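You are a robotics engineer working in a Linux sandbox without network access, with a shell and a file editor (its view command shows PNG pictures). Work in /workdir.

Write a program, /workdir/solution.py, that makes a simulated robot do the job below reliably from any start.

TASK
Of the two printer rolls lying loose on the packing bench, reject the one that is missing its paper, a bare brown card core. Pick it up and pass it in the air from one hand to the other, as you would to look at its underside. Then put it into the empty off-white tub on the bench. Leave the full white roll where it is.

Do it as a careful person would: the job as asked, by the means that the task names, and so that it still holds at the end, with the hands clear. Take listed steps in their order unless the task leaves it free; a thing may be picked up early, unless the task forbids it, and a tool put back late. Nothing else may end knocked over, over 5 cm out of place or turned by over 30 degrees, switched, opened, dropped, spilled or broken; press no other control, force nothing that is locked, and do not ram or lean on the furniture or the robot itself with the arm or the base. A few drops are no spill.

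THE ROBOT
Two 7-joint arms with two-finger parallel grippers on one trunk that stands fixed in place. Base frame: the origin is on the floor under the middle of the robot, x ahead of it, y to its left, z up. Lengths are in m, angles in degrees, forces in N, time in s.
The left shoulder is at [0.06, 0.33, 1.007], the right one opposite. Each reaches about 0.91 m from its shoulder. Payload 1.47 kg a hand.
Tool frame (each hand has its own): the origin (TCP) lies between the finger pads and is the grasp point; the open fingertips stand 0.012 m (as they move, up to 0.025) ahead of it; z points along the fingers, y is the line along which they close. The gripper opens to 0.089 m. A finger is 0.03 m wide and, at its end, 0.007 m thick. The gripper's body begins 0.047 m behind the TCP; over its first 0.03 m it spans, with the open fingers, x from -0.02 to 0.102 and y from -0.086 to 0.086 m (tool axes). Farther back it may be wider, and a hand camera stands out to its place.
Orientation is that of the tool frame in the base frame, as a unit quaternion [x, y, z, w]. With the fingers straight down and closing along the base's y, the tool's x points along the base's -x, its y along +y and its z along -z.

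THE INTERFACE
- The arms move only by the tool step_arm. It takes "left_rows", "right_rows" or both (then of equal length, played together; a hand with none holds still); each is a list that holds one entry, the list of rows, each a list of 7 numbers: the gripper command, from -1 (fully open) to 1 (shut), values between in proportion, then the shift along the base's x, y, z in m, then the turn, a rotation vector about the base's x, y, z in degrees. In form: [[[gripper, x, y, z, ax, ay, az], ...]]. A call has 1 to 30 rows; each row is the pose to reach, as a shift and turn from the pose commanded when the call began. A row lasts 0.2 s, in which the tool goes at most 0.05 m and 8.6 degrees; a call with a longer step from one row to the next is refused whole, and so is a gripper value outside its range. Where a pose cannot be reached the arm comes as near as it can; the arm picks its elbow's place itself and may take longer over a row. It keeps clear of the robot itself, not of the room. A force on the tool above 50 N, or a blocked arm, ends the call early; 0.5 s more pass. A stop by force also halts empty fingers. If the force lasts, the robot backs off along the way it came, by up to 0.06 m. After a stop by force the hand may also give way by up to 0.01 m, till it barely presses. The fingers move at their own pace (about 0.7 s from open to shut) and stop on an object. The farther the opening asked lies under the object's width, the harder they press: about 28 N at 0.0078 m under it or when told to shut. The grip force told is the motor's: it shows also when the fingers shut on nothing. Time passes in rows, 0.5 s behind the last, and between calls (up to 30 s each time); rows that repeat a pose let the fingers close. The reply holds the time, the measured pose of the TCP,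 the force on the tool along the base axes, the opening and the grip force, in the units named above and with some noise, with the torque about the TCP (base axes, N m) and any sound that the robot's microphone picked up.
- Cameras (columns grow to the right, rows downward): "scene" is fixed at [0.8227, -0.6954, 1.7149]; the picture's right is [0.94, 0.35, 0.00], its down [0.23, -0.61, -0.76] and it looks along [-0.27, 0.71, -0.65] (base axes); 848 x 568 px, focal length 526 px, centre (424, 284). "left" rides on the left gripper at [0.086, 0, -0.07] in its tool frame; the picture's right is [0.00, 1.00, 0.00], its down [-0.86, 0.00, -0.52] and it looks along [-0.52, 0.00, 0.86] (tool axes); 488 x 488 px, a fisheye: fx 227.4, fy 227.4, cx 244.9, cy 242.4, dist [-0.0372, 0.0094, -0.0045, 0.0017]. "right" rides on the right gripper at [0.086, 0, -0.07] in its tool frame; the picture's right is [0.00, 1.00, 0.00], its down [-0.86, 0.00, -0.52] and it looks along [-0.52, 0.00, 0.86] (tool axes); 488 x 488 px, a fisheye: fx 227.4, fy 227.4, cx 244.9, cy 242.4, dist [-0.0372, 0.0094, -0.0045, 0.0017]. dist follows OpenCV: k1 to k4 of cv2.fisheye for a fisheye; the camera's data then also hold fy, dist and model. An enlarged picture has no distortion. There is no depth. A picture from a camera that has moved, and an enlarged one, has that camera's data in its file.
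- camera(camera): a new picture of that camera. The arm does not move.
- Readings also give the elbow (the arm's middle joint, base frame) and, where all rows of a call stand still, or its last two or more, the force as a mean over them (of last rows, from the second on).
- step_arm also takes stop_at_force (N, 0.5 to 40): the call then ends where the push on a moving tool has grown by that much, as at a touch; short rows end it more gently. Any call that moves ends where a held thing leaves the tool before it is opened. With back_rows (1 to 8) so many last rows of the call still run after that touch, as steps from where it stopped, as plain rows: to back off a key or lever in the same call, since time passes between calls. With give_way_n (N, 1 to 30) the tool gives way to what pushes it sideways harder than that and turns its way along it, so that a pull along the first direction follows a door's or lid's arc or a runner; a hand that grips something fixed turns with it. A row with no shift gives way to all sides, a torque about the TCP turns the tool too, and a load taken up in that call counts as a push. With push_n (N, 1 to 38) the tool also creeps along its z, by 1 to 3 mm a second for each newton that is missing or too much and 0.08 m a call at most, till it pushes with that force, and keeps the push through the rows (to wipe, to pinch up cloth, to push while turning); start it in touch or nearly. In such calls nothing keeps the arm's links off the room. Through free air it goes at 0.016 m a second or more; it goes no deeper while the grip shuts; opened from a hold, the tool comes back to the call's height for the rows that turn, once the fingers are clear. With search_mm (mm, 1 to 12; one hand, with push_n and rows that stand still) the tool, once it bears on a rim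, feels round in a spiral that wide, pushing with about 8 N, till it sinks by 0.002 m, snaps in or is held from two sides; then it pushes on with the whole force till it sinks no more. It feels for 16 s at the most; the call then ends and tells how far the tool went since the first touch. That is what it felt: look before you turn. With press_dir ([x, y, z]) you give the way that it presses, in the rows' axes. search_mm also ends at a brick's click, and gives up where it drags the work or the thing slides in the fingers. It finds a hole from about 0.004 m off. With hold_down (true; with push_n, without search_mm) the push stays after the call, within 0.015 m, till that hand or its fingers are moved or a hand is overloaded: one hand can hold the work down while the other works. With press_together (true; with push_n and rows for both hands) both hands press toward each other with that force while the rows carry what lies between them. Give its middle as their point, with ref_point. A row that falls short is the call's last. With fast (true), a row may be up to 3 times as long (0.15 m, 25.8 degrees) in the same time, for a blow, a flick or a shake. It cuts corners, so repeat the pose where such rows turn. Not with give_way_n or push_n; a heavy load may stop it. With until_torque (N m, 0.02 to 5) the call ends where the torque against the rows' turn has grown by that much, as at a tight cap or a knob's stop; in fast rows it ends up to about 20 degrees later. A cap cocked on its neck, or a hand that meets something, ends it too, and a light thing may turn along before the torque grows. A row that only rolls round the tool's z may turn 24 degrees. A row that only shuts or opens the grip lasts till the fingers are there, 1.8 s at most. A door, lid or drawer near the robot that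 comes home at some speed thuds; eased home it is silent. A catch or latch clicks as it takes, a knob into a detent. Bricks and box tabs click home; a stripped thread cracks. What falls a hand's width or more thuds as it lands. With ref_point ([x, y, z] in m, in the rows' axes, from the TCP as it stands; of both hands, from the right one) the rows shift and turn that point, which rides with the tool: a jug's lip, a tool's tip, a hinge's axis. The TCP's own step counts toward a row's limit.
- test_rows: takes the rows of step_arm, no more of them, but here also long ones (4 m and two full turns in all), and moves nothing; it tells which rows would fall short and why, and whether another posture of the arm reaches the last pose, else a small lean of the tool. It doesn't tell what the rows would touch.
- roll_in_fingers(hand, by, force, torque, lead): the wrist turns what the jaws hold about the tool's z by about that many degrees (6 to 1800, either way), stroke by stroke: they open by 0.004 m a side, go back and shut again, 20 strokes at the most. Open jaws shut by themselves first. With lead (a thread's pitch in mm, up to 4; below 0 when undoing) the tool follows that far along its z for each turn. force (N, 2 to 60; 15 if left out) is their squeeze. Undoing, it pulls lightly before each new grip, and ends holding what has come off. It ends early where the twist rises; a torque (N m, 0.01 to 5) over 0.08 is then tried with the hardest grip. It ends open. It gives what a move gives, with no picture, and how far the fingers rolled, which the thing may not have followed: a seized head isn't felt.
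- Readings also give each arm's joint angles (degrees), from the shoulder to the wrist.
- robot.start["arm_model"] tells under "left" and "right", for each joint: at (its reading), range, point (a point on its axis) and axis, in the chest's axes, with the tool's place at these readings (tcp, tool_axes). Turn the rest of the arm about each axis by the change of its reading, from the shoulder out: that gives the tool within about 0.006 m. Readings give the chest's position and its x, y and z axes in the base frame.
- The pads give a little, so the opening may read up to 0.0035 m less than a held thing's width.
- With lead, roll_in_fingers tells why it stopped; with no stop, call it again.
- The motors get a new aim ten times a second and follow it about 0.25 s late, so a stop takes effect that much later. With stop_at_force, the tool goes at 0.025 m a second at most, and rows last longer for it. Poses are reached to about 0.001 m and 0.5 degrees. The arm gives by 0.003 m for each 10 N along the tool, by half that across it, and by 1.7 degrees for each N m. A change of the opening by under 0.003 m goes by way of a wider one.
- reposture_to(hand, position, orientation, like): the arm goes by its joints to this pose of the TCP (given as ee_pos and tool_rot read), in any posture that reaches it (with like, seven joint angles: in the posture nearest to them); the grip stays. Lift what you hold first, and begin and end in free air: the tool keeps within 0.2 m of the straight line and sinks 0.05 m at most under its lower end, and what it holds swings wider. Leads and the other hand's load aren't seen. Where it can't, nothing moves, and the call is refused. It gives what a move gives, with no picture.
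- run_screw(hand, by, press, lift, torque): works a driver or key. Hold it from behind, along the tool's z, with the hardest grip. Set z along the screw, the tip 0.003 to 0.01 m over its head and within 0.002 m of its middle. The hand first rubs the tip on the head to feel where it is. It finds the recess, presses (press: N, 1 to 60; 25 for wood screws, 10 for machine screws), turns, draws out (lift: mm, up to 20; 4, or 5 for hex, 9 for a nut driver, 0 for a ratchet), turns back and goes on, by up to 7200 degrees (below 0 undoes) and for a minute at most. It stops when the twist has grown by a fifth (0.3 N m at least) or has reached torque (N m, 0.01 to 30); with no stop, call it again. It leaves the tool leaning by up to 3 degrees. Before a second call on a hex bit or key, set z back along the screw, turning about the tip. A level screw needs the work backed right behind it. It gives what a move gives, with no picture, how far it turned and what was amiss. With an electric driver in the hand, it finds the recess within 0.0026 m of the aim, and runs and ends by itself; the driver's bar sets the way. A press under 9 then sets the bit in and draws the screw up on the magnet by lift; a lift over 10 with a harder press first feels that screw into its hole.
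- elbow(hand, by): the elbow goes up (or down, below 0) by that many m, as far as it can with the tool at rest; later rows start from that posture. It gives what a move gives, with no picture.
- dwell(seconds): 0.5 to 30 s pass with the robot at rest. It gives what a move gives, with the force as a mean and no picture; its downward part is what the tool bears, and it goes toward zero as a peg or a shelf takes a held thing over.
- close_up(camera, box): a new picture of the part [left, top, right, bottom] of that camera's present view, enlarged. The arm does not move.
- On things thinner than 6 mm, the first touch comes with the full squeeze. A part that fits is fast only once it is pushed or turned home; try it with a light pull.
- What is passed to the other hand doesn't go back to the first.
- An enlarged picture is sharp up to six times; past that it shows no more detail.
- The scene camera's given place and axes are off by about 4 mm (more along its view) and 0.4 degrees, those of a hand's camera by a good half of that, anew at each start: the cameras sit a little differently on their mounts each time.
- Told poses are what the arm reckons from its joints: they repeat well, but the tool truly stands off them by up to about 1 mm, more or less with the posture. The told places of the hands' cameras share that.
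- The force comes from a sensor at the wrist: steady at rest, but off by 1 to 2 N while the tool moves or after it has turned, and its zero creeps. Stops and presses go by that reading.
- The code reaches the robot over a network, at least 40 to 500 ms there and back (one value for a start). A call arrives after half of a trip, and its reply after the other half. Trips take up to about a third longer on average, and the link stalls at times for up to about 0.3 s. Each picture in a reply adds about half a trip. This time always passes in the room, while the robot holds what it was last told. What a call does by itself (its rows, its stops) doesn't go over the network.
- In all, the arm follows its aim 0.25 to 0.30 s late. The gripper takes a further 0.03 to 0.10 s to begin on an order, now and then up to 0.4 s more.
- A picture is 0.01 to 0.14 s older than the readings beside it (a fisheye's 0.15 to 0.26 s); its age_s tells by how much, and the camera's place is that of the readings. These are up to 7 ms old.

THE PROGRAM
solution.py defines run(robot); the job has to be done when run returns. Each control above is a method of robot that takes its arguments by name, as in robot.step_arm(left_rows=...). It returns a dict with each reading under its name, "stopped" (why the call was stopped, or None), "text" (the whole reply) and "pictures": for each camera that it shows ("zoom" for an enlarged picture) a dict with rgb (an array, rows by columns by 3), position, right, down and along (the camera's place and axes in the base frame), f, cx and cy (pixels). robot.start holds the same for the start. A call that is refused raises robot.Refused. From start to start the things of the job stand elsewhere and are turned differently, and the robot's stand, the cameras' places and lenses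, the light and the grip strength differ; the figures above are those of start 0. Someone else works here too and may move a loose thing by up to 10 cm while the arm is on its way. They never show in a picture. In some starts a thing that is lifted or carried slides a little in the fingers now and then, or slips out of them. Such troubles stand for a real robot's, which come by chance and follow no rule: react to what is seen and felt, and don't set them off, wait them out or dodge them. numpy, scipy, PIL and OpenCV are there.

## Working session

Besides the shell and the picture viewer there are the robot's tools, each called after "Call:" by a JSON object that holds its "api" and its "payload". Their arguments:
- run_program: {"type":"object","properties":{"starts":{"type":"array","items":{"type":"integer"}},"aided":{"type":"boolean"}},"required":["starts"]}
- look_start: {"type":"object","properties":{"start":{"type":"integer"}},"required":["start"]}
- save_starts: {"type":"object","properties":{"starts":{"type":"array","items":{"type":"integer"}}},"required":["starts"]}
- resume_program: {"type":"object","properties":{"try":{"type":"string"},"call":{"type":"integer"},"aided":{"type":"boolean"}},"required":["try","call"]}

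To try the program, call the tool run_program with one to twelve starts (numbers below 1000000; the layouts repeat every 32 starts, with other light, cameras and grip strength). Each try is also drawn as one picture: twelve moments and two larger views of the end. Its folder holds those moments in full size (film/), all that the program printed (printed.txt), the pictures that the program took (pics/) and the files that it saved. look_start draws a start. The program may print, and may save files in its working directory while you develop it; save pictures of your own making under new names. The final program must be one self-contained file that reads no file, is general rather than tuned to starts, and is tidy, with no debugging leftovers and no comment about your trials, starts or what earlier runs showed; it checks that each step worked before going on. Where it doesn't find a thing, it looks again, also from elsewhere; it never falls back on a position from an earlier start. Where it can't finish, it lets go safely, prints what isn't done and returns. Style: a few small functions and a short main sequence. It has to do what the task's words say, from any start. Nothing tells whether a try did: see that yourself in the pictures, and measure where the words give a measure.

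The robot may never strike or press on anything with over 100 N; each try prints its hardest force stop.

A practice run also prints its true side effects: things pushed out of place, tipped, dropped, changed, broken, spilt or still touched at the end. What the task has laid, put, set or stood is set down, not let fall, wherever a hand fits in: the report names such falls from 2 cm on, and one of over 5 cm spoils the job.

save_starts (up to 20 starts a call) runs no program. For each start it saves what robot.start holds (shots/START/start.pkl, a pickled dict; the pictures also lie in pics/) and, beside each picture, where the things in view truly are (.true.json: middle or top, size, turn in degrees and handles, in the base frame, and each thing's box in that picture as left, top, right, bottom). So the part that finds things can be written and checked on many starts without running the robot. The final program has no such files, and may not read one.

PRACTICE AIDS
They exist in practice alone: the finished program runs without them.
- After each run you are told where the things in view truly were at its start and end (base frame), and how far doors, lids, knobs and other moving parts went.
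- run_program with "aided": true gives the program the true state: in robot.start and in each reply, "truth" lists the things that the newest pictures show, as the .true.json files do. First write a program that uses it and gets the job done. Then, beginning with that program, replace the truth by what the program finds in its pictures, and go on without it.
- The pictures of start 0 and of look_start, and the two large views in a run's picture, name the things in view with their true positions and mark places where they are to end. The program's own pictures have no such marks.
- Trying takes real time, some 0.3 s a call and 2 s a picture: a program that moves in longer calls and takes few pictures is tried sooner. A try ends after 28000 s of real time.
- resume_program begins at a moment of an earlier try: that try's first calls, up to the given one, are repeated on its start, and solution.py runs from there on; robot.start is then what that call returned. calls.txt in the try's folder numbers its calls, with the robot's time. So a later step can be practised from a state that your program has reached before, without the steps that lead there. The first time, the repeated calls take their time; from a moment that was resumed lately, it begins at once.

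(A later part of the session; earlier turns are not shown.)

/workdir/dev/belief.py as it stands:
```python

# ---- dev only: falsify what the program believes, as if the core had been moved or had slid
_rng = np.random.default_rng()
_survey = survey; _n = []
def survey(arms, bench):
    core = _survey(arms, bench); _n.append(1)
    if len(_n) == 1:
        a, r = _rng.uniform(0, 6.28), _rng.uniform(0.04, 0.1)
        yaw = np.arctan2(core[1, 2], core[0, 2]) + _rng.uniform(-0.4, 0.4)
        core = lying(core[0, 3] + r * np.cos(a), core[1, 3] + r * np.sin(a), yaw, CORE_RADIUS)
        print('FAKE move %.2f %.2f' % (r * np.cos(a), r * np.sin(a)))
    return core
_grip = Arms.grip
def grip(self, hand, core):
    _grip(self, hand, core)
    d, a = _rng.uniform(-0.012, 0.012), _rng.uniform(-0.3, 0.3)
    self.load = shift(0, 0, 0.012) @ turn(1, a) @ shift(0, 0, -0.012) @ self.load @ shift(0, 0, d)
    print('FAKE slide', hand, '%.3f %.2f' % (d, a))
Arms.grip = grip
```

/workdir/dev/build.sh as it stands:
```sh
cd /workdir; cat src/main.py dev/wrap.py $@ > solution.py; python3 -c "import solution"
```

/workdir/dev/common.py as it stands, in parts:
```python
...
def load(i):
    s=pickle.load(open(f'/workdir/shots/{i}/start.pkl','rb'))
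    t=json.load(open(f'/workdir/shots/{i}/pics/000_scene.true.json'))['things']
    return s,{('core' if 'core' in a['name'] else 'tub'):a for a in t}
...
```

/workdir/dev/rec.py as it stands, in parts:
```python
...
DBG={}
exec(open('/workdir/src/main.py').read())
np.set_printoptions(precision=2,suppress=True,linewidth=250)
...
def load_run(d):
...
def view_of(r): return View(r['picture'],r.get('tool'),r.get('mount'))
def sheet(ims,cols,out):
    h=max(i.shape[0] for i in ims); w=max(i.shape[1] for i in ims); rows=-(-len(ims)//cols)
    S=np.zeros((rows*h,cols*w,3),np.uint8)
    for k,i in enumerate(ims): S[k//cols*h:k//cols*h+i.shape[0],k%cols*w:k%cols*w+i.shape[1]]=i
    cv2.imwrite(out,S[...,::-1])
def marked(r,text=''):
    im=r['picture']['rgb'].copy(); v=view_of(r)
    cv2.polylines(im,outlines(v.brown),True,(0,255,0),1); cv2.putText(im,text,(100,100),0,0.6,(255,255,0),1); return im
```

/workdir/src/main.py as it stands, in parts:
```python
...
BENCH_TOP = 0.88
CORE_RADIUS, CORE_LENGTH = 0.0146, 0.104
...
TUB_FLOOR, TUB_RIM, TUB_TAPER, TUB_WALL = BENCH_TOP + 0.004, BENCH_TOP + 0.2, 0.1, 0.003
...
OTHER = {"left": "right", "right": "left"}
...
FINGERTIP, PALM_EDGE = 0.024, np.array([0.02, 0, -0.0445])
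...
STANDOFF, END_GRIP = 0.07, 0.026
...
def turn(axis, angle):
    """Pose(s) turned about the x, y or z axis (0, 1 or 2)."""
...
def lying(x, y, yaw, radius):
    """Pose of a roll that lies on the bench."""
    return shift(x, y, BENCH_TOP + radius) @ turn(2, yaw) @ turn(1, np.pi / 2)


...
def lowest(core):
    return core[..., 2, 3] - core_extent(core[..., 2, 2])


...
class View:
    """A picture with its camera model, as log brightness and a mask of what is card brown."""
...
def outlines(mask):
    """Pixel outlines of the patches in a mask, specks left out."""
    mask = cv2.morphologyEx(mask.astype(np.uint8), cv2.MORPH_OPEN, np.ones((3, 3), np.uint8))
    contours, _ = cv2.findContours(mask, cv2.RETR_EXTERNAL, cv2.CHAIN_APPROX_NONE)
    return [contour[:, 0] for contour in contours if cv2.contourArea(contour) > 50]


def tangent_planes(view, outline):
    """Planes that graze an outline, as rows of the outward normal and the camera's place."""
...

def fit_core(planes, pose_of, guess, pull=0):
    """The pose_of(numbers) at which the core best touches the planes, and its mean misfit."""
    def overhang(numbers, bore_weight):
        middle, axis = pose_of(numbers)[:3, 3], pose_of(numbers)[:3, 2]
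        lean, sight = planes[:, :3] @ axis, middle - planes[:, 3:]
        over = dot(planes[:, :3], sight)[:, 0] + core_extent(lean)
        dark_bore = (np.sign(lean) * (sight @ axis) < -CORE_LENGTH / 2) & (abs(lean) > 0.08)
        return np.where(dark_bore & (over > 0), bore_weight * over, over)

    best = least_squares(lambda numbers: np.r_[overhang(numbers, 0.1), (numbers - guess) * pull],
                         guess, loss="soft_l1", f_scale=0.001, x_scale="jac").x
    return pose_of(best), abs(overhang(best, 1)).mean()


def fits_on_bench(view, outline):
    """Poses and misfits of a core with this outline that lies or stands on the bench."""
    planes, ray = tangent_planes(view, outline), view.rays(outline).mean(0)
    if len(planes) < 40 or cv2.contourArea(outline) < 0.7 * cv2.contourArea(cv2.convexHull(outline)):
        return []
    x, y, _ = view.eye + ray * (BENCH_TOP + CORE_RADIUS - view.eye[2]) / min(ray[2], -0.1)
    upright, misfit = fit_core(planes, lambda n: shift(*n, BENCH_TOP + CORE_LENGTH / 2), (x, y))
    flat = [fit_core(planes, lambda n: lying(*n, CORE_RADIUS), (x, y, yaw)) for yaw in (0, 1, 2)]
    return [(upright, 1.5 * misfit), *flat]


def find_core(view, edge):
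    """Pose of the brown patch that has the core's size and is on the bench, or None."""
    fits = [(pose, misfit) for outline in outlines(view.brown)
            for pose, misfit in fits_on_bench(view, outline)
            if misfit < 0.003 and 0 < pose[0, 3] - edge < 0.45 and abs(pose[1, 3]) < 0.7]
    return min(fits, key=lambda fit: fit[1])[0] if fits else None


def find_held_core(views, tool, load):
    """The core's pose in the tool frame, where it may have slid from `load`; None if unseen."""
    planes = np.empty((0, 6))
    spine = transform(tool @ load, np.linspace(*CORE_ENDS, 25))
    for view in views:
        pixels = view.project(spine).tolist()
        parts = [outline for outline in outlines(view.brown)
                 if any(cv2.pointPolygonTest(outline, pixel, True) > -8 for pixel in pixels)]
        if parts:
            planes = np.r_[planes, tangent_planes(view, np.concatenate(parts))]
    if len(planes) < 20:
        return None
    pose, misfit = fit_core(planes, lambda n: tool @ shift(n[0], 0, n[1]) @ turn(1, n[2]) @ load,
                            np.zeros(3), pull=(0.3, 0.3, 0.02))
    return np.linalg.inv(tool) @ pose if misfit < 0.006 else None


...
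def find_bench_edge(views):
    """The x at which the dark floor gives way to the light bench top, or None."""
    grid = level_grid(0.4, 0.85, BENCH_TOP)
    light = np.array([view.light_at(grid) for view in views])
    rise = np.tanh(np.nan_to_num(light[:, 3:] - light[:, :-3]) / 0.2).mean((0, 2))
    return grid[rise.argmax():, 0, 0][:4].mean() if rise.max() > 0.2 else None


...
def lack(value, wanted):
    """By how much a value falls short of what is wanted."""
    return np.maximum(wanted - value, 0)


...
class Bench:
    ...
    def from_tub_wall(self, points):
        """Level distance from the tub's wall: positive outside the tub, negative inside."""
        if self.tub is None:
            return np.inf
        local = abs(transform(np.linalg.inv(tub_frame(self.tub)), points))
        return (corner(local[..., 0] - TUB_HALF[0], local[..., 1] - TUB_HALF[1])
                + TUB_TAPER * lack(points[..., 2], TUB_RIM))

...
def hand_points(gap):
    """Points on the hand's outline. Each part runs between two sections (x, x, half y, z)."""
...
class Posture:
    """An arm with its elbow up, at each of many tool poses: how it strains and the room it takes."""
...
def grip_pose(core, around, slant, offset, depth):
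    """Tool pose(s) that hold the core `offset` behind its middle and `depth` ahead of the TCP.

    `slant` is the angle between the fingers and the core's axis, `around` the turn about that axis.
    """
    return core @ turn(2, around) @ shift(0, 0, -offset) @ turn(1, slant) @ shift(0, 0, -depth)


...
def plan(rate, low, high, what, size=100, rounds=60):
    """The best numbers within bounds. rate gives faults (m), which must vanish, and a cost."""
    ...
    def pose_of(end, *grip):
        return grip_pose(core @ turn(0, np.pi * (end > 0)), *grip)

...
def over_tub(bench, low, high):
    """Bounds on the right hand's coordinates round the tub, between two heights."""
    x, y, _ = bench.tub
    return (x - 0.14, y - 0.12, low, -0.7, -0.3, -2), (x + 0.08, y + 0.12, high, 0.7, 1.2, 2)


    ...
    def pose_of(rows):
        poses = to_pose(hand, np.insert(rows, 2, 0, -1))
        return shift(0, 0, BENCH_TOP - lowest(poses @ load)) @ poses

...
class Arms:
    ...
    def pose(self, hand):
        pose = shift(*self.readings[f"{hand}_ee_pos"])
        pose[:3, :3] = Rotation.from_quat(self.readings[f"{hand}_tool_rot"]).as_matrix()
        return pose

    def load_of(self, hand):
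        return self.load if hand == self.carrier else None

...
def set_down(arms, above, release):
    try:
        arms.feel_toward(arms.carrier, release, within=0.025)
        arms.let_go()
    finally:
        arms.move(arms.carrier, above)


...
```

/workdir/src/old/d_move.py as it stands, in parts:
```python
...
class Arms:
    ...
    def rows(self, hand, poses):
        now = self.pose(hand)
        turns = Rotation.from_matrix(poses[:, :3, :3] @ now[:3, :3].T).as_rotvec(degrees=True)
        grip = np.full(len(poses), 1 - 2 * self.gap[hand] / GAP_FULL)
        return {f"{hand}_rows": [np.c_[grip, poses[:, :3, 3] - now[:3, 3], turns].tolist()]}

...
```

```bash
cd /workdir && cp src/main.py dev/main_before.py && python3 - <<'E'
s=open('src/main.py').read()
def rep(a,b):
    global s
    assert s.count(a)==1,a
    s=s.replace(a,b)
rep('''def fit_core(planes, pose_of, guess, pull=0):
    """The pose_of(numbers) at which the core best touches the planes, and its mean misfit."""
    def overhang(numbers, bore_weight):
        middle, axis = pose_of(numbers)[:3, 3], pose_of(numbers)[:3, 2]
''','''def fit_core(planes, pose_of, guesses, pull=0):
    """The pose_of(numbers) at which the core best touches the planes, and its mean misfit.

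    `pull` draws the numbers toward zero. The dark bore may be missing from an outline.
    """
    def overhang(numbers, bore_weight):
        axis, middle = pose_of(numbers)[:3, 2:].T
''')
rep('''    best = least_squares(lambda numbers: np.r_[overhang(numbers, 0.1), (numbers - guess) * pull],
                         guess, loss="soft_l1", f_scale=0.001, x_scale="jac").x
''','''    fits = [least_squares(lambda numbers: np.r_[overhang(numbers, 0.1), numbers * pull],
                          guess, loss="soft_l1", f_scale=0.001, x_scale="jac") for guess in guesses]
    best = min(fits, key=lambda fit: fit.cost).x
''')
rep("< 0.7 * cv2.contourArea","< 0.5 * cv2.contourArea")
rep('''BENCH_TOP + CORE_LENGTH / 2), (x, y))
    flat = [fit_core(planes, lambda n: lying(*n, CORE_RADIUS), (x, y, yaw)) for yaw in (0, 1, 2)]
    return [(upright, 1.5 * misfit), *flat]
''','''BENCH_TOP + CORE_LENGTH / 2), [(x, y)])
    flat = fit_core(planes, lambda n: lying(*n, CORE_RADIUS), [(x, y, yaw) for yaw in (0, 1, 2)])
    return [(upright, 1.5 * misfit), flat]
''')
rep("np.zeros(3), pull=(0.3, 0.3, 0.02))","[(0, 0, angle) for angle in (-0.3, 0, 0.3)], pull=(1.5, 1.5, 0.06))")
rep("release, within=0.025)","release, within=0.035)")
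open('src/main.py','w').write(s)
E
cat > dev/t24.py <<'E'
exec(open('/workdir/dev/rec.py').read())
from multiprocessing import Pool
def job(d):
    R=load_run(d); st=pickle.load(open(d+'/rec.pkl','rb'))['start']
    edge=find_bench_edge([View(p) for p in st['pictures'].values()]); out=[]; last=None
    for k,r in enumerate(R):
        t=r['T'].get('spent card core'); last=t or last
        if r['readings']['left_finger_force']>3 or r['readings']['right_finger_force']>3: break
        c=find_core(view_of(r),edge)
        if last is None: continue
        e=None if c is None else (1000*np.linalg.norm(c[:3,3]-last['centre']),abs((np.degrees(np.arctan2(c[1,2],c[0,2]))-last['yaw']+90)%180-90))
        out.append((d,k,r['camera']+('near' if r.get('gap',1)<0.06 else ''),t is not None,e))
    return out
with Pool(2) as p: A=sum(p.map(job,sorted(glob.glob('runs/01[0-356]_*'))),[])
for cam in ('left','leftnear','right','scene'):
    B=[a for a in A if a[2]==cam]; E=np.array([a[4] for a in B if a[4]])
    print(cam,len(B),'found',len(E),np.percentile(E,[50,90,100],axis=0).T.round(1).tolist(),[(a[0],a[1],np.round(a[4])) for a in B if a[4] and a[4][0]>20],[a[:2] for a in B if a[4] is None and 'left' in cam])
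E
time OMP_NUM_THREADS=1 python3 dev/t24.py
```

```text
left 124 found 123 [[2.0, 4.2, 6.3], [0.4, 0.9, 1.3]] [] [('runs/015_start49', 3)]
leftnear 164 found 113 [[1.1, 1.9, 4.0], [0.2, 0.5, 4.0]] [] [('runs/010_start10', 4), ('runs/010_start10', 9), ('runs/010_start10', 14), ('runs/010_start10', 19), ('runs/010_start10', 24), ('runs/010_start10', 29), ('runs/010_start11', 10), ('runs/010_start11', 21), ('runs/010_start11', 32), ('runs/010_start11', 37), ('runs/010_start11', 48), ('runs/010_start11', 59), ('runs/010_start12', 4), ('runs/010_start13', 4), ('runs/010_start13', 9), ('runs/010_start13', 14), ('runs/010_start13', 19), ('runs/010_start13', 24), ('runs/010_start13', 29), ('runs/010_start2', 4), ('runs/010_start2', 9), ('runs/010_start2', 14), ('runs/010_start2', 19), ('runs/010_start2', 24), ('runs/010_start2', 29), ('runs/010_start4', 4), ('runs/010_start4', 9), ('runs/010_start4', 14), ('runs/010_start4', 19), ('runs/010_start4', 24), ('runs/010_start4', 29), ('runs/010_start5', 4), ('runs/010_start5', 9), ('runs/010_start5', 14), ('runs/010_start5', 19), ('runs/010_start5', 24), ('runs/010_start5', 29), ('runs/010_start6', 4), ('runs/010_start6', 9), ('runs/010_start6', 14), ('runs/010_start6', 19), ('runs/010_start6', 24), ('runs/010_start6', 29), ('runs/010_start7', 7), ('runs/010_start7', 15), ('runs/010_start7', 20), ('runs/010_start7', 31), ('runs/010_start7', 42), ('runs/010_start7', 53), ('runs/016_start6', 3), ('runs/016_start9', 3)]
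right 124 found 106 [[4.4, 7.1, 12.8], [0.7, 1.6, 3.0]] [] []
scene 124 found 124 [[6.8, 10.7, 14.2], [0.5, 1.1, 1.4]] [] []
real	0m35.277s
user	1m6.746s
sys	0m0.786s
```

```bash
cd /workdir && cat > dev/t18.py <<'E'
exec(open('/workdir/dev/rec.py').read())
ims=[]
for d,k in (('015_start49',3),('010_start10',4),('010_start13',4),('010_start2',4),('010_start5',4),('010_start7',7)):
    r=load_run('runs/'+d)[k]; v=view_of(r)
    print(d,k,r['t'],[(len(tangent_planes(v,o)),round(cv2.contourArea(o)/cv2.contourArea(cv2.convexHull(o)),2),[float(round(1000*m,1)) for p,m in fits_on_bench(v,o)]) for o in outlines(v.brown) if cv2.contourArea(o)>300])
    ims.append(cv2.resize(marked(r,d),None,fx=.8,fy=.8))
sheet(ims,3,'/tmp/a.png')
E
OMP_NUM_THREADS=1 python3 dev/t18.py
```

```text
015_start49 3 19.5 [(48, 0.93, [25.3, 3.4])]
010_start10 4 35.3 [(25, 0.97, [])]
010_start13 4 38.7 [(25, 0.97, [])]
010_start2 4 32.7 [(33, 0.8, [])]
010_start5 4 36.6 [(26, 0.94, [])]
010_start7 7 42.5 [(48, 0.84, [36.9, 7.3]), (28, 0.88, [])]
```

View /tmp/a.png

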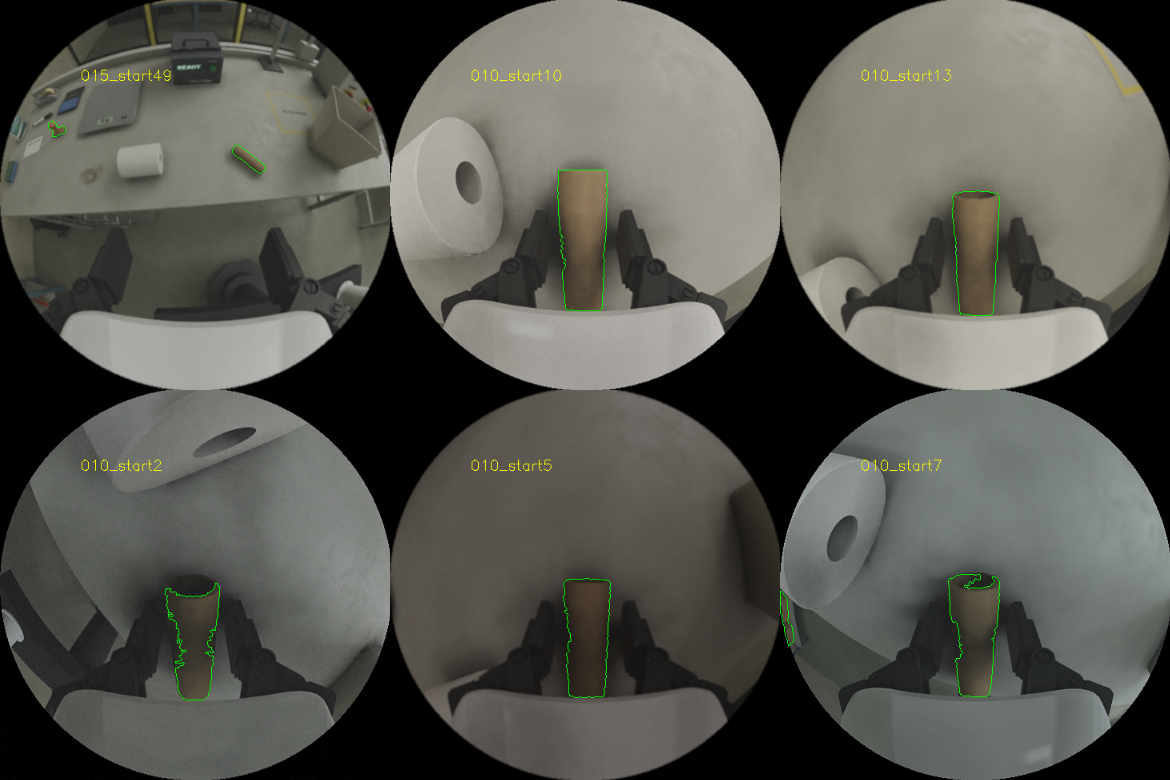

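```bash
cd /workdir && cat > dev/t25.py <<'E'
exec(open('/workdir/dev/rec.py').read())
from multiprocessing import Pool
def job(d):
    R=load_run(d); st=pickle.load(open(d+'/rec.pkl','rb'))['start']
    edge=find_bench_edge([View(p) for p in st['pictures'].values()]); out=[]; last=None
    for k,r in enumerate(R):
        t=r['T'].get('spent card core'); last=t or last
        if r['readings']['left_finger_force']>3 or r['readings']['right_finger_force']>3 or k>6: break
        if last is None: continue
        v=view_of(r)
        for o in outlines(v.brown):
            for j,(p,m) in enumerate(fits_on_bench(v,o)):
                if 0<p[0,3]-edge<.45 and abs(p[1,3])<.7:
                    out.append((d,k,r['camera']+('near' if r.get('gap',1)<0.06 else ''),j==1 and np.linalg.norm(p[:3,3]-last['centre'])<0.02,round(1000*m,1),j,p[:2,3].round(2).tolist()))
    return out
with Pool(2) as p: A=sum(p.map(job,sorted(glob.glob('runs/01[0-356]_*'))),[])
for cam in ('left','leftnear','right','scene'):
    B=[a for a in A if a[2]==cam]
    print(cam,'true',np.percentile([a[4] for a in B if a[3]],[50,90,97,100]),'false',[(float(a[4]),a[5],a[0][5:],a[6]) for a in sorted((a for a in B if not a[3]),key=lambda a:a[4])[:5]])
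E
time OMP_NUM_THREADS=1 python3 dev/t25.py
```

```text
left true [1.2  1.8  2.18 3.4 ] false [(6.2, 0, '011_start13', [0.77, 0.16]), (6.3, 0, '010_start13', [0.77, 0.16]), (6.6, 0, '010_start13', [0.77, 0.16]), (6.9, 0, '015_start45', [0.76, 0.16]), (8.1, 0, '012_start22', [0.7, 0.18])]
leftnear true [ 0.3   0.6   2.29 22.  ] false [(3.8, 0, '015_start48', [0.77, 0.2]), (3.9, 0, '011_start16', [0.77, 0.2]), (3.9, 0, '012_start22', [0.76, 0.14]), (3.9, 0, '015_start54', [0.76, 0.14]), (4.1, 0, '010_start2', [0.67, 0.24])]
right true [ 1.7   8.34 16.3  16.6 ] false [(3.0, 0, '015_start49', [0.59, 0.11]), (7.0, 0, '011_start2', [0.64, 0.17]), (7.1, 0, '012_start34', [0.64, 0.17]), (7.4, 0, '010_start2', [0.64, 0.17]), (7.4, 0, '010_start2', [0.64, 0.17])]
scene true [0.6 1.  1.2 2.1] false [(2.2, 0, '015_start46', [0.76, 0.29]), (6.5, 0, '011_start15', [0.8, 0.23]), (7.4, 0, '012_start18', [0.8, 0.19]), (12.4, 0, '012_start20', [0.73, 0.16]), (14.6, 0, '011_start14', [0.77, 0.3])]
real	0m28.503s
user	0m53.591s
sys	0m0.692s
```

```bash
cd /workdir && sed -i 's/if misfit < 0.003 and 0 < pose/if misfit < 0.004 and 0 < pose/' src/main.py && awk 'length>108{print FILENAME":"NR": "length": "$0}' src/main.py; python3 -m pyflakes src/main.py 2>&1 | head; python3 - <<'E'
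import re,ast
s=open('/workdir/src/main.py').read()
names=set(n.name for n in ast.walk(ast.parse(s)) if isinstance(n,(ast.FunctionDef,ast.ClassDef)))|set(re.findall(r'\b[A-Z][A-Z_]{3,}\b',s))
print([n for n in names if len(re.findall(r'\b'+n+r'\b',s))<2])
E
```

```text
src/main.py:369: 112:     return np.c_[grid[pad:-pad, pad:-pad][best][:, :2], yaws[np.argmax(scores, 0)[best]], np.ones_like(best[0])]
src/main.py:502: 110:         balls = np.r_[np.pad(hand_points(gap), ((0, 0), (0, 1))), [(0, 0, -0.18, 0.055), (0, 0, -0.25, 0.06)]]
src/main.py:572: 113:         return grip_pose(turn(0, np.pi), around, slant, CORE_LENGTH / 2 - END_GRIP / 2, FINGERTIP - END_GRIP / 2)
src/main.py:584: 114:                 + 1200 * lack(bench.from_tub_wall(middle), 0.15) ** 2 + 500 * lack(lowest(core) - BENCH_TOP, 0.08)
src/main.py:617: 114:     release = plan(rate_release, *over_tub(bench, TUB_FLOOR + 0.03, TUB_RIM + 0.05), "place in the tub", 250, 100)
src/main.py:751: 110:         other = Posture(OTHER[hand], self.pose(OTHER[hand]), self.gap[OTHER[hand]], self.load_of(OTHER[hand]))
python3.13: No module named pyflakes
['run', 'MORPH_TOPHAT', 'RETR_EXTERNAL', 'MORPH_OPEN', 'CHAIN_APPROX_NONE']
```

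```bash
cd /workdir && python3 - <<'E'
s=open('src/main.py').read()
def rep(a,b):
    global s
    assert s.count(a)==1,a
    s=s.replace(a,b)
rep('''    return np.c_[grid[pad:-pad, pad:-pad][best][:, :2], yaws[np.argmax(scores, 0)[best]], np.ones_like(best[0])]
''','''    x, y, _ = grid[pad:-pad, pad:-pad][best].T
    return np.c_[x, y, yaws[np.argmax(scores, 0)[best]], np.ones_like(x)]
''')
rep('''        balls = np.r_[np.pad(hand_points(gap), ((0, 0), (0, 1))), [(0, 0, -0.18, 0.055), (0, 0, -0.25, 0.06)]]
''','''        wrist_balls = [(0, 0, -0.18, 0.055), (0, 0, -0.25, 0.06)]
        balls = np.r_[np.pad(hand_points(gap), ((0, 0), (0, 1))), wrist_balls]
''')
rep('''        return grip_pose(turn(0, np.pi), around, slant, CORE_LENGTH / 2 - END_GRIP / 2, FINGERTIP - END_GRIP / 2)
''','''        offset, depth = CORE_LENGTH / 2 - END_GRIP / 2, FINGERTIP - END_GRIP / 2
        return grip_pose(turn(0, np.pi), around, slant, offset, depth)
''')
rep('''                + 1200 * lack(bench.from_tub_wall(middle), 0.15) ** 2 + 500 * lack(lowest(core) - BENCH_TOP, 0.08)
                + 20 * (rows[:, 7] - 0.5) ** 2 + 0.4 * (giver.awkwardness[0] + taker.awkwardness[0]))
''','''                + 1200 * lack(bench.from_tub_wall(middle), 0.15) ** 2
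                + 500 * lack(lowest(core) - BENCH_TOP, 0.08) + 20 * (rows[:, 7] - 0.5) ** 2
                + 0.4 * (giver.awkwardness[0] + taker.awkwardness[0]))
''')
rep('''    release = plan(rate_release, *over_tub(bench, TUB_FLOOR + 0.03, TUB_RIM + 0.05), "place in the tub", 250, 100)
''','''    release = plan(rate_release, *over_tub(bench, TUB_FLOOR + 0.03, TUB_RIM + 0.05),
                   "place in the tub", 250, 100)
''')
rep('''        other = Posture(OTHER[hand], self.pose(OTHER[hand]), self.gap[OTHER[hand]], self.load_of(OTHER[hand]))
''','''        idle = OTHER[hand]
        other = Posture(idle, self.pose(idle), self.gap[idle], self.load_of(idle))
''')
open('src/main.py','w').write(s)
E
bash dev/build.sh dev/belief.py
```

```text
(no output)
```

Call:
{"api": "run_program", "payload": {"starts": [0,1,47,10,11,12,14,18], "aided": true}}

```text
start 0: the program ran to its end; ended at 142 s after 54 calls; force stops 0; side effects: none; picture: runs/017_start0/film.png
truly, at the start (base frame, m): spent card core middle [0.829, 0.23, 0.895], turned 58.0 degrees; white tub middle [0.749, -0.226, 0.98], turned -152.0 degrees
truly, at the end (base frame, m): spent card core middle [0.751, -0.222, 0.936], turned -116.0 degrees; white tub middle [0.749, -0.226, 0.98], turned -152.0 degrees; paper roll middle [0.821, 0.4, 0.92], turned -90.0 degrees
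truly, parts that move: print button slides from 0 (shut) to 5 (open) mm: -0 at the start, -0 to -0 on the way, -0 at the end; printer lid turns from 0 (shut) to 100 (open) degrees: -0 at the start, -0 to -0 on the way, -0 at the end; start button slides from 0 (shut) to 5 (open) mm: -0 at the start, -0 to -0 on the way, -0 at the end; main switch turns from 0 (shut) to 90 (open) degrees: 90 at the start, 90 to 90 on the way, 90 at the end; emergency stop button slides from 0 (shut) to 13 (open) mm: 0 at the start, 0 to 0 on the way, 0 at the end; stop button slides from 0 (shut) to 5 (open) mm: -0 at the start, -0 to -0 on the way, -0 at the end
FAKE move 0.10 -0.00
Setback: found no clear and reachable grip on the core.
FAKE slide left 0.003 -0.27
FAKE slide right 0.009 -0.16
129.0 right stopped in row 11 (right hand): the force on the tool changed by as much as was asked; the []
Done: the core was passed from hand to hand and is in the tub.
t 142 cpu 36

start 1: the program ran to its end; ended at 132 s after 47 calls; force stops 0; side effects: none; picture: runs/017_start1/film.png
truly, at the start (base frame, m): spent card core middle [0.681, 0.368, 0.895], turned -4.0 degrees; white tub middle [0.707, -0.176, 0.98], turned 163.0 degrees
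truly, at the end (base frame, m): spent card core middle [0.717, -0.178, 0.936], turned -2.0 degrees; white tub middle [0.707, -0.176, 0.98], turned 163.0 degrees; paper roll middle [0.58, 0.45, 0.92], turned -90.0 degrees
truly, parts that move: print button slides from 0 (shut) to 5 (open) mm: -0 at the start, -0 to -0 on the way, -0 at the end; printer lid turns from 0 (shut) to 100 (open) degrees: -0 at the start, -0 to -0 on the way, -0 at the end; kitchen scale tare button slides from 0 (shut) to 2 (open) mm: -0 at the start, -0 to -0 on the way, -0 at the end; start button slides from 0 (shut) to 5 (open) mm: -0 at the start, -0 to -0 on the way, -0 at the end; stop button slides from 0 (shut) to 5 (open) mm: -0 at the start, -0 to -0 on the way, -0 at the end; main switch turns from 0 (shut) to 90 (open) degrees: 90 at the start, 90 to 90 on the way, 90 at the end; reset button slides from 0 (shut) to 5 (open) mm: -0 at the start, -0 to -0 on the way, -0 at the end; emergency stop button slides from 0 (shut) to 13 (open) mm: 0 at the start, 0 to 0 on the way, 0 at the end
FAKE move -0.03 -0.03
FAKE slide left -0.002 0.14
FAKE slide right -0.007 -0.12
Done: the core was passed from hand to hand and is in the tub.
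t 132 cpu 28

start 47: the program ran to its end; ended at 149 s after 48 calls; force stops 0; side effects: none; picture: runs/017_start47/film.png
truly, at the start (base frame, m): spent card core middle [0.78, 0.206, 0.895], turned 51.0 degrees; white tub middle [0.753, -0.063, 0.98], turned -25.0 degrees
truly, at the end (base frame, m): spent card core middle [0.796, -0.084, 0.936], turned -89.0 degrees; white tub middle [0.753, -0.063, 0.98], turned -25.0 degrees; paper roll middle [0.72, 0.342, 0.92], turned -90.0 degrees
truly, parts that move: print button slides from 0 (shut) to 5 (open) mm: -0 at the start, -0 to -0 on the way, -0 at the end; printer lid turns from 0 (shut) to 100 (open) degrees: -0 at the start, -0 to -0 on the way, -0 at the end
FAKE move 0.00 0.07
FAKE slide left 0.006 0.03
FAKE slide right 0.010 -0.25
Done: the core was passed from hand to hand and is in the tub.
t 149 cpu 31

start 10: the program ran to its end; ended at 112 s after 41 calls; force stops 0; side effects: none; picture: runs/017_start10/film.png
truly, at the start (base frame, m): spent card core middle [0.765, 0.198, 0.895], turned -14.0 degrees; white tub middle [0.824, -0.336, 0.98], turned -26.0 degrees
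truly, at the end (base frame, m): spent card core middle [0.835, -0.34, 0.936], turned -58.0 degrees; white tub middle [0.824, -0.336, 0.98], turned -26.0 degrees; paper roll middle [0.826, 0.3, 0.92], turned -90.0 degrees
truly, parts that move: print button slides from 0 (shut) to 5 (open) mm: -0 at the start, -0 to -0 on the way, -0 at the end; kitchen scale tare button slides from 0 (shut) to 2 (open) mm: -0 at the start, -0 to -0 on the way, -0 at the end; start button slides from 0 (shut) to 5 (open) mm: -0 at the start, -0 to -0 on the way, -0 at the end; main switch turns from 0 (shut) to 90 (open) degrees: 90 at the start, 90 to 90 on the way, 90 at the end; emergency stop button slides from 0 (shut) to 13 (open) mm: 0 at the start, 0 to 0 on the way, 0 at the end; stop button slides from 0 (shut) to 5 (open) mm: -0 at the start, -0 to -0 on the way, -0 at the end; reset button slides from 0 (shut) to 5 (open) mm: -0 at the start, -0 to -0 on the way, -0 at the end
FAKE move -0.04 -0.05
FAKE slide left -0.003 0.03
FAKE slide right -0.003 0.11
Done: the core was passed from hand to hand and is in the tub.
t 112 cpu 21

start 11: the program ran to its end; ended at 137 s after 50 calls; force stops 0; side effects: none; picture: runs/017_start11/film.png
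truly, at the start (base frame, m): spent card core middle [0.609, 0.32, 0.895], turned 104.0 degrees; white tub middle [0.685, 0.028, 0.98], turned 99.0 degrees
truly, at the end (base frame, m): spent card core middle [0.694, 0.049, 0.936], turned 143.0 degrees; white tub middle [0.685, 0.028, 0.98], turned 99.0 degrees; paper roll middle [0.729, 0.45, 0.92], turned -90.0 degrees
truly, parts that move: print button slides from 0 (shut) to 5 (open) mm: -0 at the start, -0 to -0 on the way, -0 at the end; kitchen scale tare button slides from 0 (shut) to 2 (open) mm: -0 at the start, -0 to -0 on the way, -0 at the end; printer lid turns from 0 (shut) to 100 (open) degrees: -0 at the start, -0 to -0 on the way, -0 at the end
FAKE move 0.05 -0.07
FAKE slide left -0.002 -0.18
FAKE slide right -0.000 0.07
Done: the core was passed from hand to hand and is in the tub.
t 137 cpu 34

start 12: the program ran to its end; ended at 156 s after 62 calls; force stops 0; side effects: none; picture: runs/017_start12/film.png
truly, at the start (base frame, m): spent card core middle [0.808, 0.151, 0.895], turned 168.0 degrees; white tub middle [0.811, -0.121, 0.98], turned 79.0 degrees
truly, at the end (base frame, m): spent card core middle [0.766, -0.163, 0.936], turned -140.0 degrees; white tub middle [0.761, -0.157, 0.98], turned 79.0 degrees; paper roll middle [0.77, 0.418, 0.92], turned -90.0 degrees
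truly, parts that move: print button slides from 0 (shut) to 5 (open) mm: -0 at the start, -0 to -0 on the way, -0 at the end; printer lid turns from 0 (shut) to 100 (open) degrees: -0 at the start, -0 to -0 on the way, -0 at the end; kitchen scale tare button slides from 0 (shut) to 2 (open) mm: -0 at the start, -0 to -0 on the way, -0 at the end; start button slides from 0 (shut) to 5 (open) mm: -0 at the start, -0 to -0 on the way, -0 at the end; main switch turns from 0 (shut) to 90 (open) degrees: 90 at the start, 90 to 90 on the way, 90 at the end
FAKE move 0.08 0.03
Setback: the core is no longer where it was seen.
FAKE slide left 0.008 -0.21
FAKE slide right -0.002 -0.21
142.6 right stopped in row 12 (right hand): the force on the tool changed by as much as was asked; the []
Done: the core was passed from hand to hand and is in the tub.
t 156 cpu 35

start 14: the program ran to its end; ended at 120 s after 46 calls; force stops 0; side effects: none; picture: runs/017_start14/film.png
truly, at the start (base frame, m): spent card core middle [0.768, 0.265, 0.895], turned 96.0 degrees; white tub middle [0.846, -0.297, 0.98], turned 101.0 degrees
truly, at the end (base frame, m): spent card core middle [0.803, -0.295, 0.936], turned -68.0 degrees; white tub middle [0.846, -0.297, 0.98], turned 101.0 degrees; paper roll middle [0.863, 0.35, 0.92], turned -90.0 degrees
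truly, parts that move: print button slides from 0 (shut) to 5 (open) mm: -0 at the start, -0 to -0 on the way, -0 at the end; kitchen scale tare button slides from 0 (shut) to 2 (open) mm: -0 at the start, -0 to -0 on the way, -0 at the end; start button slides from 0 (shut) to 5 (open) mm: -0 at the start, -0 to -0 on the way, -0 at the end; stop button slides from 0 (shut) to 5 (open) mm: -0 at the start, -0 to -0 on the way, -0 at the end; main switch turns from 0 (shut) to 90 (open) degrees: 90 at the start, 90 to 90 on the way, 90 at the end; reset button slides from 0 (shut) to 5 (open) mm: -0 at the start, -0 to -0 on the way, -0 at the end; emergency stop button slides from 0 (shut) to 13 (open) mm: 0 at the start, 0 to 0 on the way, 0 at the end
FAKE move 0.02 -0.06
FAKE slide left 0.005 0.10
FAKE slide right 0.011 0.13
Done: the core was passed from hand to hand and is in the tub.
t 120 cpu 25

start 18: the program ran to its end; ended at 164 s after 60 calls; force stops 0; side effects: none; picture: runs/017_start18/film.png
truly, at the start (base frame, m): spent card core middle [0.785, 0.211, 0.895], turned 101.0 degrees; white tub middle [0.872, -0.122, 0.98], turned 148.0 degrees
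truly, at the end (base frame, m): spent card core middle [0.878, -0.159, 0.899], turned -43.0 degrees; white tub middle [0.872, -0.122, 0.98], turned 148.0 degrees; paper roll middle [0.758, 0.4, 0.92], turned -90.0 degrees
truly, parts that move: print button slides from 0 (shut) to 5 (open) mm: -0 at the start, -0 to -0 on the way, -0 at the end; kitchen scale tare button slides from 0 (shut) to 2 (open) mm: -0 at the start, -0 to -0 on the way, -0 at the end; printer lid turns from 0 (shut) to 100 (open) degrees: -0 at the start, -0 to -0 on the way, -0 at the end; start button slides from 0 (shut) to 5 (open) mm: -0 at the start, -0 to -0 on the way, -0 at the end; main switch turns from 0 (shut) to 90 (open) degrees: 90 at the start, 90 to 90 on the way, 90 at the end; stop button slides from 0 (shut) to 5 (open) mm: -0 at the start, -0 to -0 on the way, -0 at the end
FAKE move -0.04 -0.07
Setback: the core is no longer where it was seen.
FAKE slide left -0.010 -0.19
FAKE slide right 0.004 -0.13
Done: the core was passed from hand to hand and is in the tub.
t 164 cpu 37
```

```bash
cd /workdir && cp src/main.py solution.py && python3 -c "import solution" && grep -nE "open\(|pickle|truth|DBG|import " solution.py; md5sum solution.py
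```

```text
5:import itertools
7:import cv2
8:import numpy as np
9:from scipy.ndimage import map_coordinates
10:from scipy.optimize import least_squares
11:from scipy.spatial.transform import Rotation
042832bba4c75c3a803d0ace533fe38c  solution.py
```

Call:
{"api": "run_program", "payload": {"starts": [24,25,26,27,28,29,30,31,1002,2005,3011,4018]}}

```text
start 24: the program ran to its end; ended at 144 s after 50 calls; force stops 0; side effects: none; picture: runs/018_start24/film.png
truly, at the start (base frame, m): spent card core middle [0.724, 0.214, 0.895], turned -90.0 degrees; white tub middle [0.775, 0.011, 0.98], turned 45.0 degrees
truly, at the end (base frame, m): spent card core middle [0.759, 0.073, 0.936], turned 5.0 degrees; white tub middle [0.724, 0.069, 0.98], turned 45.0 degrees; paper roll middle [0.72, 0.414, 0.92], turned -90.0 degrees
truly, parts that move: print button slides from 0 (shut) to 5 (open) mm: -0 at the start, -0 to -0 on the way, -0 at the end; printer lid turns from 0 (shut) to 100 (open) degrees: -0 at the start, -0 to -0 on the way, -0 at the end
Done: the core was passed from hand to hand and is in the tub.

start 25: the program ran to its end; ended at 107 s after 40 calls; force stops 0; side effects: none; picture: runs/018_start25/film.png
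truly, at the start (base frame, m): spent card core middle [0.776, 0.128, 0.895], turned 120.0 degrees; white tub middle [0.812, -0.308, 0.98], turned -99.0 degrees
truly, at the end (base frame, m): spent card core middle [0.835, -0.301, 0.936], turned -108.0 degrees; white tub middle [0.812, -0.308, 0.98], turned -99.0 degrees; paper roll middle [0.755, 0.25, 0.92], turned -90.0 degrees
truly, parts that move: print button slides from 0 (shut) to 5 (open) mm: -0 at the start, -0 to -0 on the way, -0 at the end; printer lid turns from 0 (shut) to 100 (open) degrees: -0 at the start, -0 to -0 on the way, -0 at the end; kitchen scale tare button slides from 0 (shut) to 2 (open) mm: -0 at the start, -0 to -0 on the way, -0 at the end; start button slides from 0 (shut) to 5 (open) mm: -0 at the start, -0 to -0 on the way, -0 at the end; stop button slides from 0 (shut) to 5 (open) mm: -0 at the start, -0 to -0 on the way, -0 at the end; main switch turns from 0 (shut) to 90 (open) degrees: 90 at the start, 90 to 90 on the way, 90 at the end; reset button slides from 0 (shut) to 5 (open) mm: -0 at the start, -0 to -0 on the way, -0 at the end; emergency stop button slides from 0 (shut) to 13 (open) mm: 0 at the start, 0 to 0 on the way, 0 at the end
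Done: the core was passed from hand to hand and is in the tub.

start 26: the program ran to its end; ended at 123 s after 39 calls; force stops 0; side effects: none; picture: runs/018_start26/film.png
truly, at the start (base frame, m): spent card core middle [0.662, 0.273, 0.895], turned -175.0 degrees; white tub middle [0.745, 0.026, 0.98], turned -97.0 degrees
truly, at the end (base frame, m): spent card core middle [0.761, 0.029, 0.936], turned 115.0 degrees; white tub middle [0.745, 0.026, 0.98], turned -97.0 degrees; paper roll middle [0.67, 0.523, 0.92], turned -90.0 degrees
truly, parts that move: print button slides from 0 (shut) to 5 (open) mm: -0 at the start, -0 to -0 on the way, -0 at the end; printer lid turns from 0 (shut) to 100 (open) degrees: -0 at the start, -0 to -0 on the way, -0 at the end; start button slides from 0 (shut) to 5 (open) mm: -0 at the start, -0 to -0 on the way, -0 at the end; main switch turns from 0 (shut) to 90 (open) degrees: 90 at the start, 90 to 90 on the way, 90 at the end
Done: the core was passed from hand to hand and is in the tub.

start 27: the program ran to its end; ended at 113 s after 40 calls; force stops 0; side effects: none; picture: runs/018_start27/film.png
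truly, at the start (base frame, m): spent card core middle [0.723, 0.099, 0.895], turned -37.0 degrees; white tub middle [0.681, -0.41, 0.98], turned -57.0 degrees
truly, at the end (base frame, m): spent card core middle [0.694, -0.433, 0.936], turned -55.0 degrees; white tub middle [0.681, -0.41, 0.98], turned -57.0 degrees; paper roll middle [0.734, 0.25, 0.92], turned -90.0 degrees
truly, parts that move: print button slides from 0 (shut) to 5 (open) mm: -0 at the start, -0 to -0 on the way, -0 at the end; printer lid turns from 0 (shut) to 100 (open) degrees: -0 at the start, -0 to -0 on the way, -0 at the end; kitchen scale tare button slides from 0 (shut) to 2 (open) mm: -0 at the start, -0 to -0 on the way, -0 at the end; main switch turns from 0 (shut) to 90 (open) degrees: 90 at the start, 90 to 90 on the way, 90 at the end; start button slides from 0 (shut) to 5 (open) mm: -0 at the start, -0 to -0 on the way, -0 at the end; stop button slides from 0 (shut) to 5 (open) mm: -0 at the start, -0 to -0 on the way, -0 at the end; reset button slides from 0 (shut) to 5 (open) mm: -0 at the start, -0 to -0 on the way, -0 at the end; emergency stop button slides from 0 (shut) to 13 (open) mm: 0 at the start, 0 to 0 on the way, 0 at the end
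Done: the core was passed from hand to hand and is in the tub.

start 28: the program ran to its end; ended at 105 s after 39 calls; force stops 0; side effects: none; picture: runs/018_start28/film.png
truly, at the start (base frame, m): spent card core middle [0.613, 0.202, 0.895], turned 64.0 degrees; white tub middle [0.696, -0.226, 0.98], turned -131.0 degrees
truly, at the end (base frame, m): spent card core middle [0.712, -0.209, 0.936], turned 17.0 degrees; white tub middle [0.696, -0.226, 0.98], turned -131.0 degrees; paper roll middle [0.729, 0.4, 0.92], turned -90.0 degrees
truly, parts that move: print button slides from 0 (shut) to 5 (open) mm: -0 at the start, -0 to -0 on the way, -0 at the end; kitchen scale tare button slides from 0 (shut) to 2 (open) mm: -0 at the start, -0 to -0 on the way, -0 at the end; printer lid turns from 0 (shut) to 100 (open) degrees: -0 at the start, -0 to -0 on the way, -0 at the end; start button slides from 0 (shut) to 5 (open) mm: -0 at the start, -0 to -0 on the way, -0 at the end; main switch turns from 0 (shut) to 90 (open) degrees: 90 at the start, 90 to 90 on the way, 90 at the end; stop button slides from 0 (shut) to 5 (open) mm: -0 at the start, -0 to -0 on the way, -0 at the end; reset button slides from 0 (shut) to 5 (open) mm: -0 at the start, -0 to -0 on the way, -0 at the end
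Done: the core was passed from hand to hand and is in the tub.

start 29: the program ran to its end; ended at 106 s after 39 calls; force stops 0; side effects: none; picture: runs/018_start29/film.png
truly, at the start (base frame, m): spent card core middle [0.777, 0.28, 0.895], turned 13.0 degrees; white tub middle [0.808, -0.058, 0.98], turned 75.0 degrees
truly, at the end (base frame, m): spent card core middle [0.786, -0.045, 0.936], turned -40.0 degrees; white tub middle [0.808, -0.058, 0.98], turned 75.0 degrees; paper roll middle [0.82, 0.483, 0.92], turned -90.0 degrees
truly, parts that move: kitchen scale tare button slides from 0 (shut) to 2 (open) mm: -0 at the start, -0 to -0 on the way, -0 at the end; print button slides from 0 (shut) to 5 (open) mm: -0 at the start, -0 to -0 on the way, -0 at the end; printer lid turns from 0 (shut) to 100 (open) degrees: -0 at the start, -0 to -0 on the way, -0 at the end; start button slides from 0 (shut) to 5 (open) mm: -0 at the start, -0 to -0 on the way, -0 at the end
Done: the core was passed from hand to hand and is in the tub.

start 30: the program ran to its end; ended at 107 s after 42 calls; force stops 0; side effects: none; picture: runs/018_start30/film.png
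truly, at the start (base frame, m): spent card core middle [0.611, 0.245, 0.895], turned -27.0 degrees; white tub middle [0.73, -0.147, 0.98], turned 131.0 degrees
truly, at the end (base frame, m): spent card core middle [0.753, -0.172, 0.936], turned -28.0 degrees; white tub middle [0.73, -0.147, 0.98], turned 131.0 degrees; paper roll middle [0.67, 0.477, 0.92], turned -90.0 degrees
truly, parts that move: print button slides from 0 (shut) to 5 (open) mm: -0 at the start, -0 to -0 on the way, -0 at the end; printer lid turns from 0 (shut) to 100 (open) degrees: -0 at the start, -0 to -0 on the way, -0 at the end; start button slides from 0 (shut) to 5 (open) mm: -0 at the start, -0 to -0 on the way, -0 at the end; stop button slides from 0 (shut) to 5 (open) mm: -0 at the start, -0 to -0 on the way, -0 at the end; main switch turns from 0 (shut) to 90 (open) degrees: 90 at the start, 90 to 90 on the way, 90 at the end; reset button slides from 0 (shut) to 5 (open) mm: -0 at the start, -0 to -0 on the way, -0 at the end; emergency stop button slides from 0 (shut) to 13 (open) mm: 0 at the start, 0 to 0 on the way, 0 at the end
Done: the core was passed from hand to hand and is in the tub.

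start 31: the program ran to its end; ended at 109 s after 39 calls; force stops 0; side effects: none; picture: runs/018_start31/film.png
truly, at the start (base frame, m): spent card core middle [0.628, 0.152, 0.895], turned -143.0 degrees; white tub middle [0.717, -0.012, 0.98], turned -15.0 degrees
truly, at the end (base frame, m): spent card core middle [0.746, -0.016, 0.936], turned -140.0 degrees; white tub middle [0.717, -0.012, 0.98], turned -15.0 degrees; paper roll middle [0.67, 0.411, 0.92], turned -90.0 degrees
truly, parts that move: print button slides from 0 (shut) to 5 (open) mm: -0 at the start, -0 to -0 on the way, -0 at the end; printer lid turns from 0 (shut) to 100 (open) degrees: -0 at the start, -0 to -0 on the way, -0 at the end
Done: the core was passed from hand to hand and is in the tub.

start 1002: the program ran to its end; ended at 102 s after 39 calls; force stops 0; side effects: none; picture: runs/018_start1002/film.png
truly, at the start (base frame, m): spent card core middle [0.765, 0.198, 0.895], turned -14.0 degrees; white tub middle [0.824, -0.336, 0.98], turned -26.0 degrees
truly, at the end (base frame, m): spent card core middle [0.844, -0.34, 0.936], turned -62.0 degrees; white tub middle [0.824, -0.336, 0.98], turned -26.0 degrees; paper roll middle [0.826, 0.3, 0.92], turned -90.0 degrees
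truly, parts that move: kitchen scale tare button slides from 0 (shut) to 2 (open) mm: -0 at the start, -0 to -0 on the way, -0 at the end; print button slides from 0 (shut) to 5 (open) mm: -0 at the start, -0 to -0 on the way, -0 at the end; printer lid turns from 0 (shut) to 100 (open) degrees: -0 at the start, -0 to -0 on the way, -0 at the end; start button slides from 0 (shut) to 5 (open) mm: -0 at the start, -0 to -0 on the way, -0 at the end; main switch turns from 0 (shut) to 90 (open) degrees: 90 at the start, 90 to 90 on the way, 90 at the end; emergency stop button slides from 0 (shut) to 13 (open) mm: 0 at the start, 0 to 0 on the way, 0 at the end; stop button slides from 0 (shut) to 5 (open) mm: -0 at the start, -0 to -0 on the way, -0 at the end; reset button slides from 0 (shut) to 5 (open) mm: -0 at the start, -0 to -0 on the way, -0 at the end
Done: the core was passed from hand to hand and is in the tub.

start 2005: the program ran to its end; ended at 111 s after 39 calls; force stops 0; side effects: none; picture: runs/018_start2005/film.png
truly, at the start (base frame, m): spent card core middle [0.703, 0.162, 0.895], turned 29.0 degrees; white tub middle [0.717, -0.242, 0.98], turned 12.0 degrees
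truly, at the end (base frame, m): spent card core middle [0.749, -0.235, 0.936], turned -21.0 degrees; white tub middle [0.717, -0.242, 0.98], turned 12.0 degrees; paper roll middle [0.72, 0.289, 0.92], turned -90.0 degrees
truly, parts that move: print button slides from 0 (shut) to 5 (open) mm: -0 at the start, -0 to -0 on the way, -0 at the end; kitchen scale tare button slides from 0 (shut) to 2 (open) mm: -0 at the start, -0 to -0 on the way, -0 at the end; printer lid turns from 0 (shut) to 100 (open) degrees: -0 at the start, -0 to -0 on the way, -0 at the end; start button slides from 0 (shut) to 5 (open) mm: -0 at the start, -0 to -0 on the way, -0 at the end; main switch turns from 0 (shut) to 90 (open) degrees: 90 at the start, 90 to 90 on the way, 90 at the end
Done: the core was passed from hand to hand and is in the tub.

start 3011: the program ran to its end; ended at 159 s after 60 calls; force stops 0; side effects: none; picture: runs/018_start3011/film.png
truly, at the start (base frame, m): spent card core middle [0.579, 0.195, 0.895], turned -56.0 degrees; white tub middle [0.582, -0.175, 0.98], turned 78.0 degrees
truly, at the end (base frame, m): spent card core middle [0.588, -0.132, 0.936], turned 45.0 degrees; white tub middle [0.582, -0.175, 0.98], turned 78.0 degrees; paper roll middle [0.654, 0.35, 0.92], turned -90.0 degrees
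truly, parts that move: print button slides from 0 (shut) to 5 (open) mm: -0 at the start, -0 to -0 on the way, -0 at the end; kitchen scale tare button slides from 0 (shut) to 2 (open) mm: -0 at the start, -0 to -0 on the way, -0 at the end; printer lid turns from 0 (shut) to 100 (open) degrees: -0 at the start, -0 to -0 on the way, -0 at the end; main switch turns from 0 (shut) to 90 (open) degrees: 90 at the start, 90 to 90 on the way, 90 at the end
Setback: the core does not stay in one place.
Done: the core was passed from hand to hand and is in the tub.

start 4018: the program ran to its end; ended at 114 s after 40 calls; force stops 0; side effects: none; picture: runs/018_start4018/film.png
truly, at the start (base frame, m): spent card core middle [0.785, 0.211, 0.895], turned 101.0 degrees; white tub middle [0.872, -0.122, 0.98], turned 148.0 degrees
truly, at the end (base frame, m): spent card core middle [0.86, -0.158, 0.936], turned 175.0 degrees; white tub middle [0.872, -0.122, 0.98], turned 148.0 degrees; paper roll middle [0.758, 0.4, 0.92], turned -90.0 degrees
truly, parts that move: print button slides from 0 (shut) to 5 (open) mm: -0 at the start, -0 to -0 on the way, -0 at the end; kitchen scale tare button slides from 0 (shut) to 2 (open) mm: -0 at the start, -0 to -0 on the way, -0 at the end; start button slides from 0 (shut) to 5 (open) mm: -0 at the start, -0 to -0 on the way, -0 at the end; main switch turns from 0 (shut) to 90 (open) degrees: 90 at the start, 90 to 90 on the way, 90 at the end; stop button slides from 0 (shut) to 5 (open) mm: -0 at the start, -0 to -0 on the way, -0 at the end
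Done: the core was passed from hand to hand and is in the tub.
```

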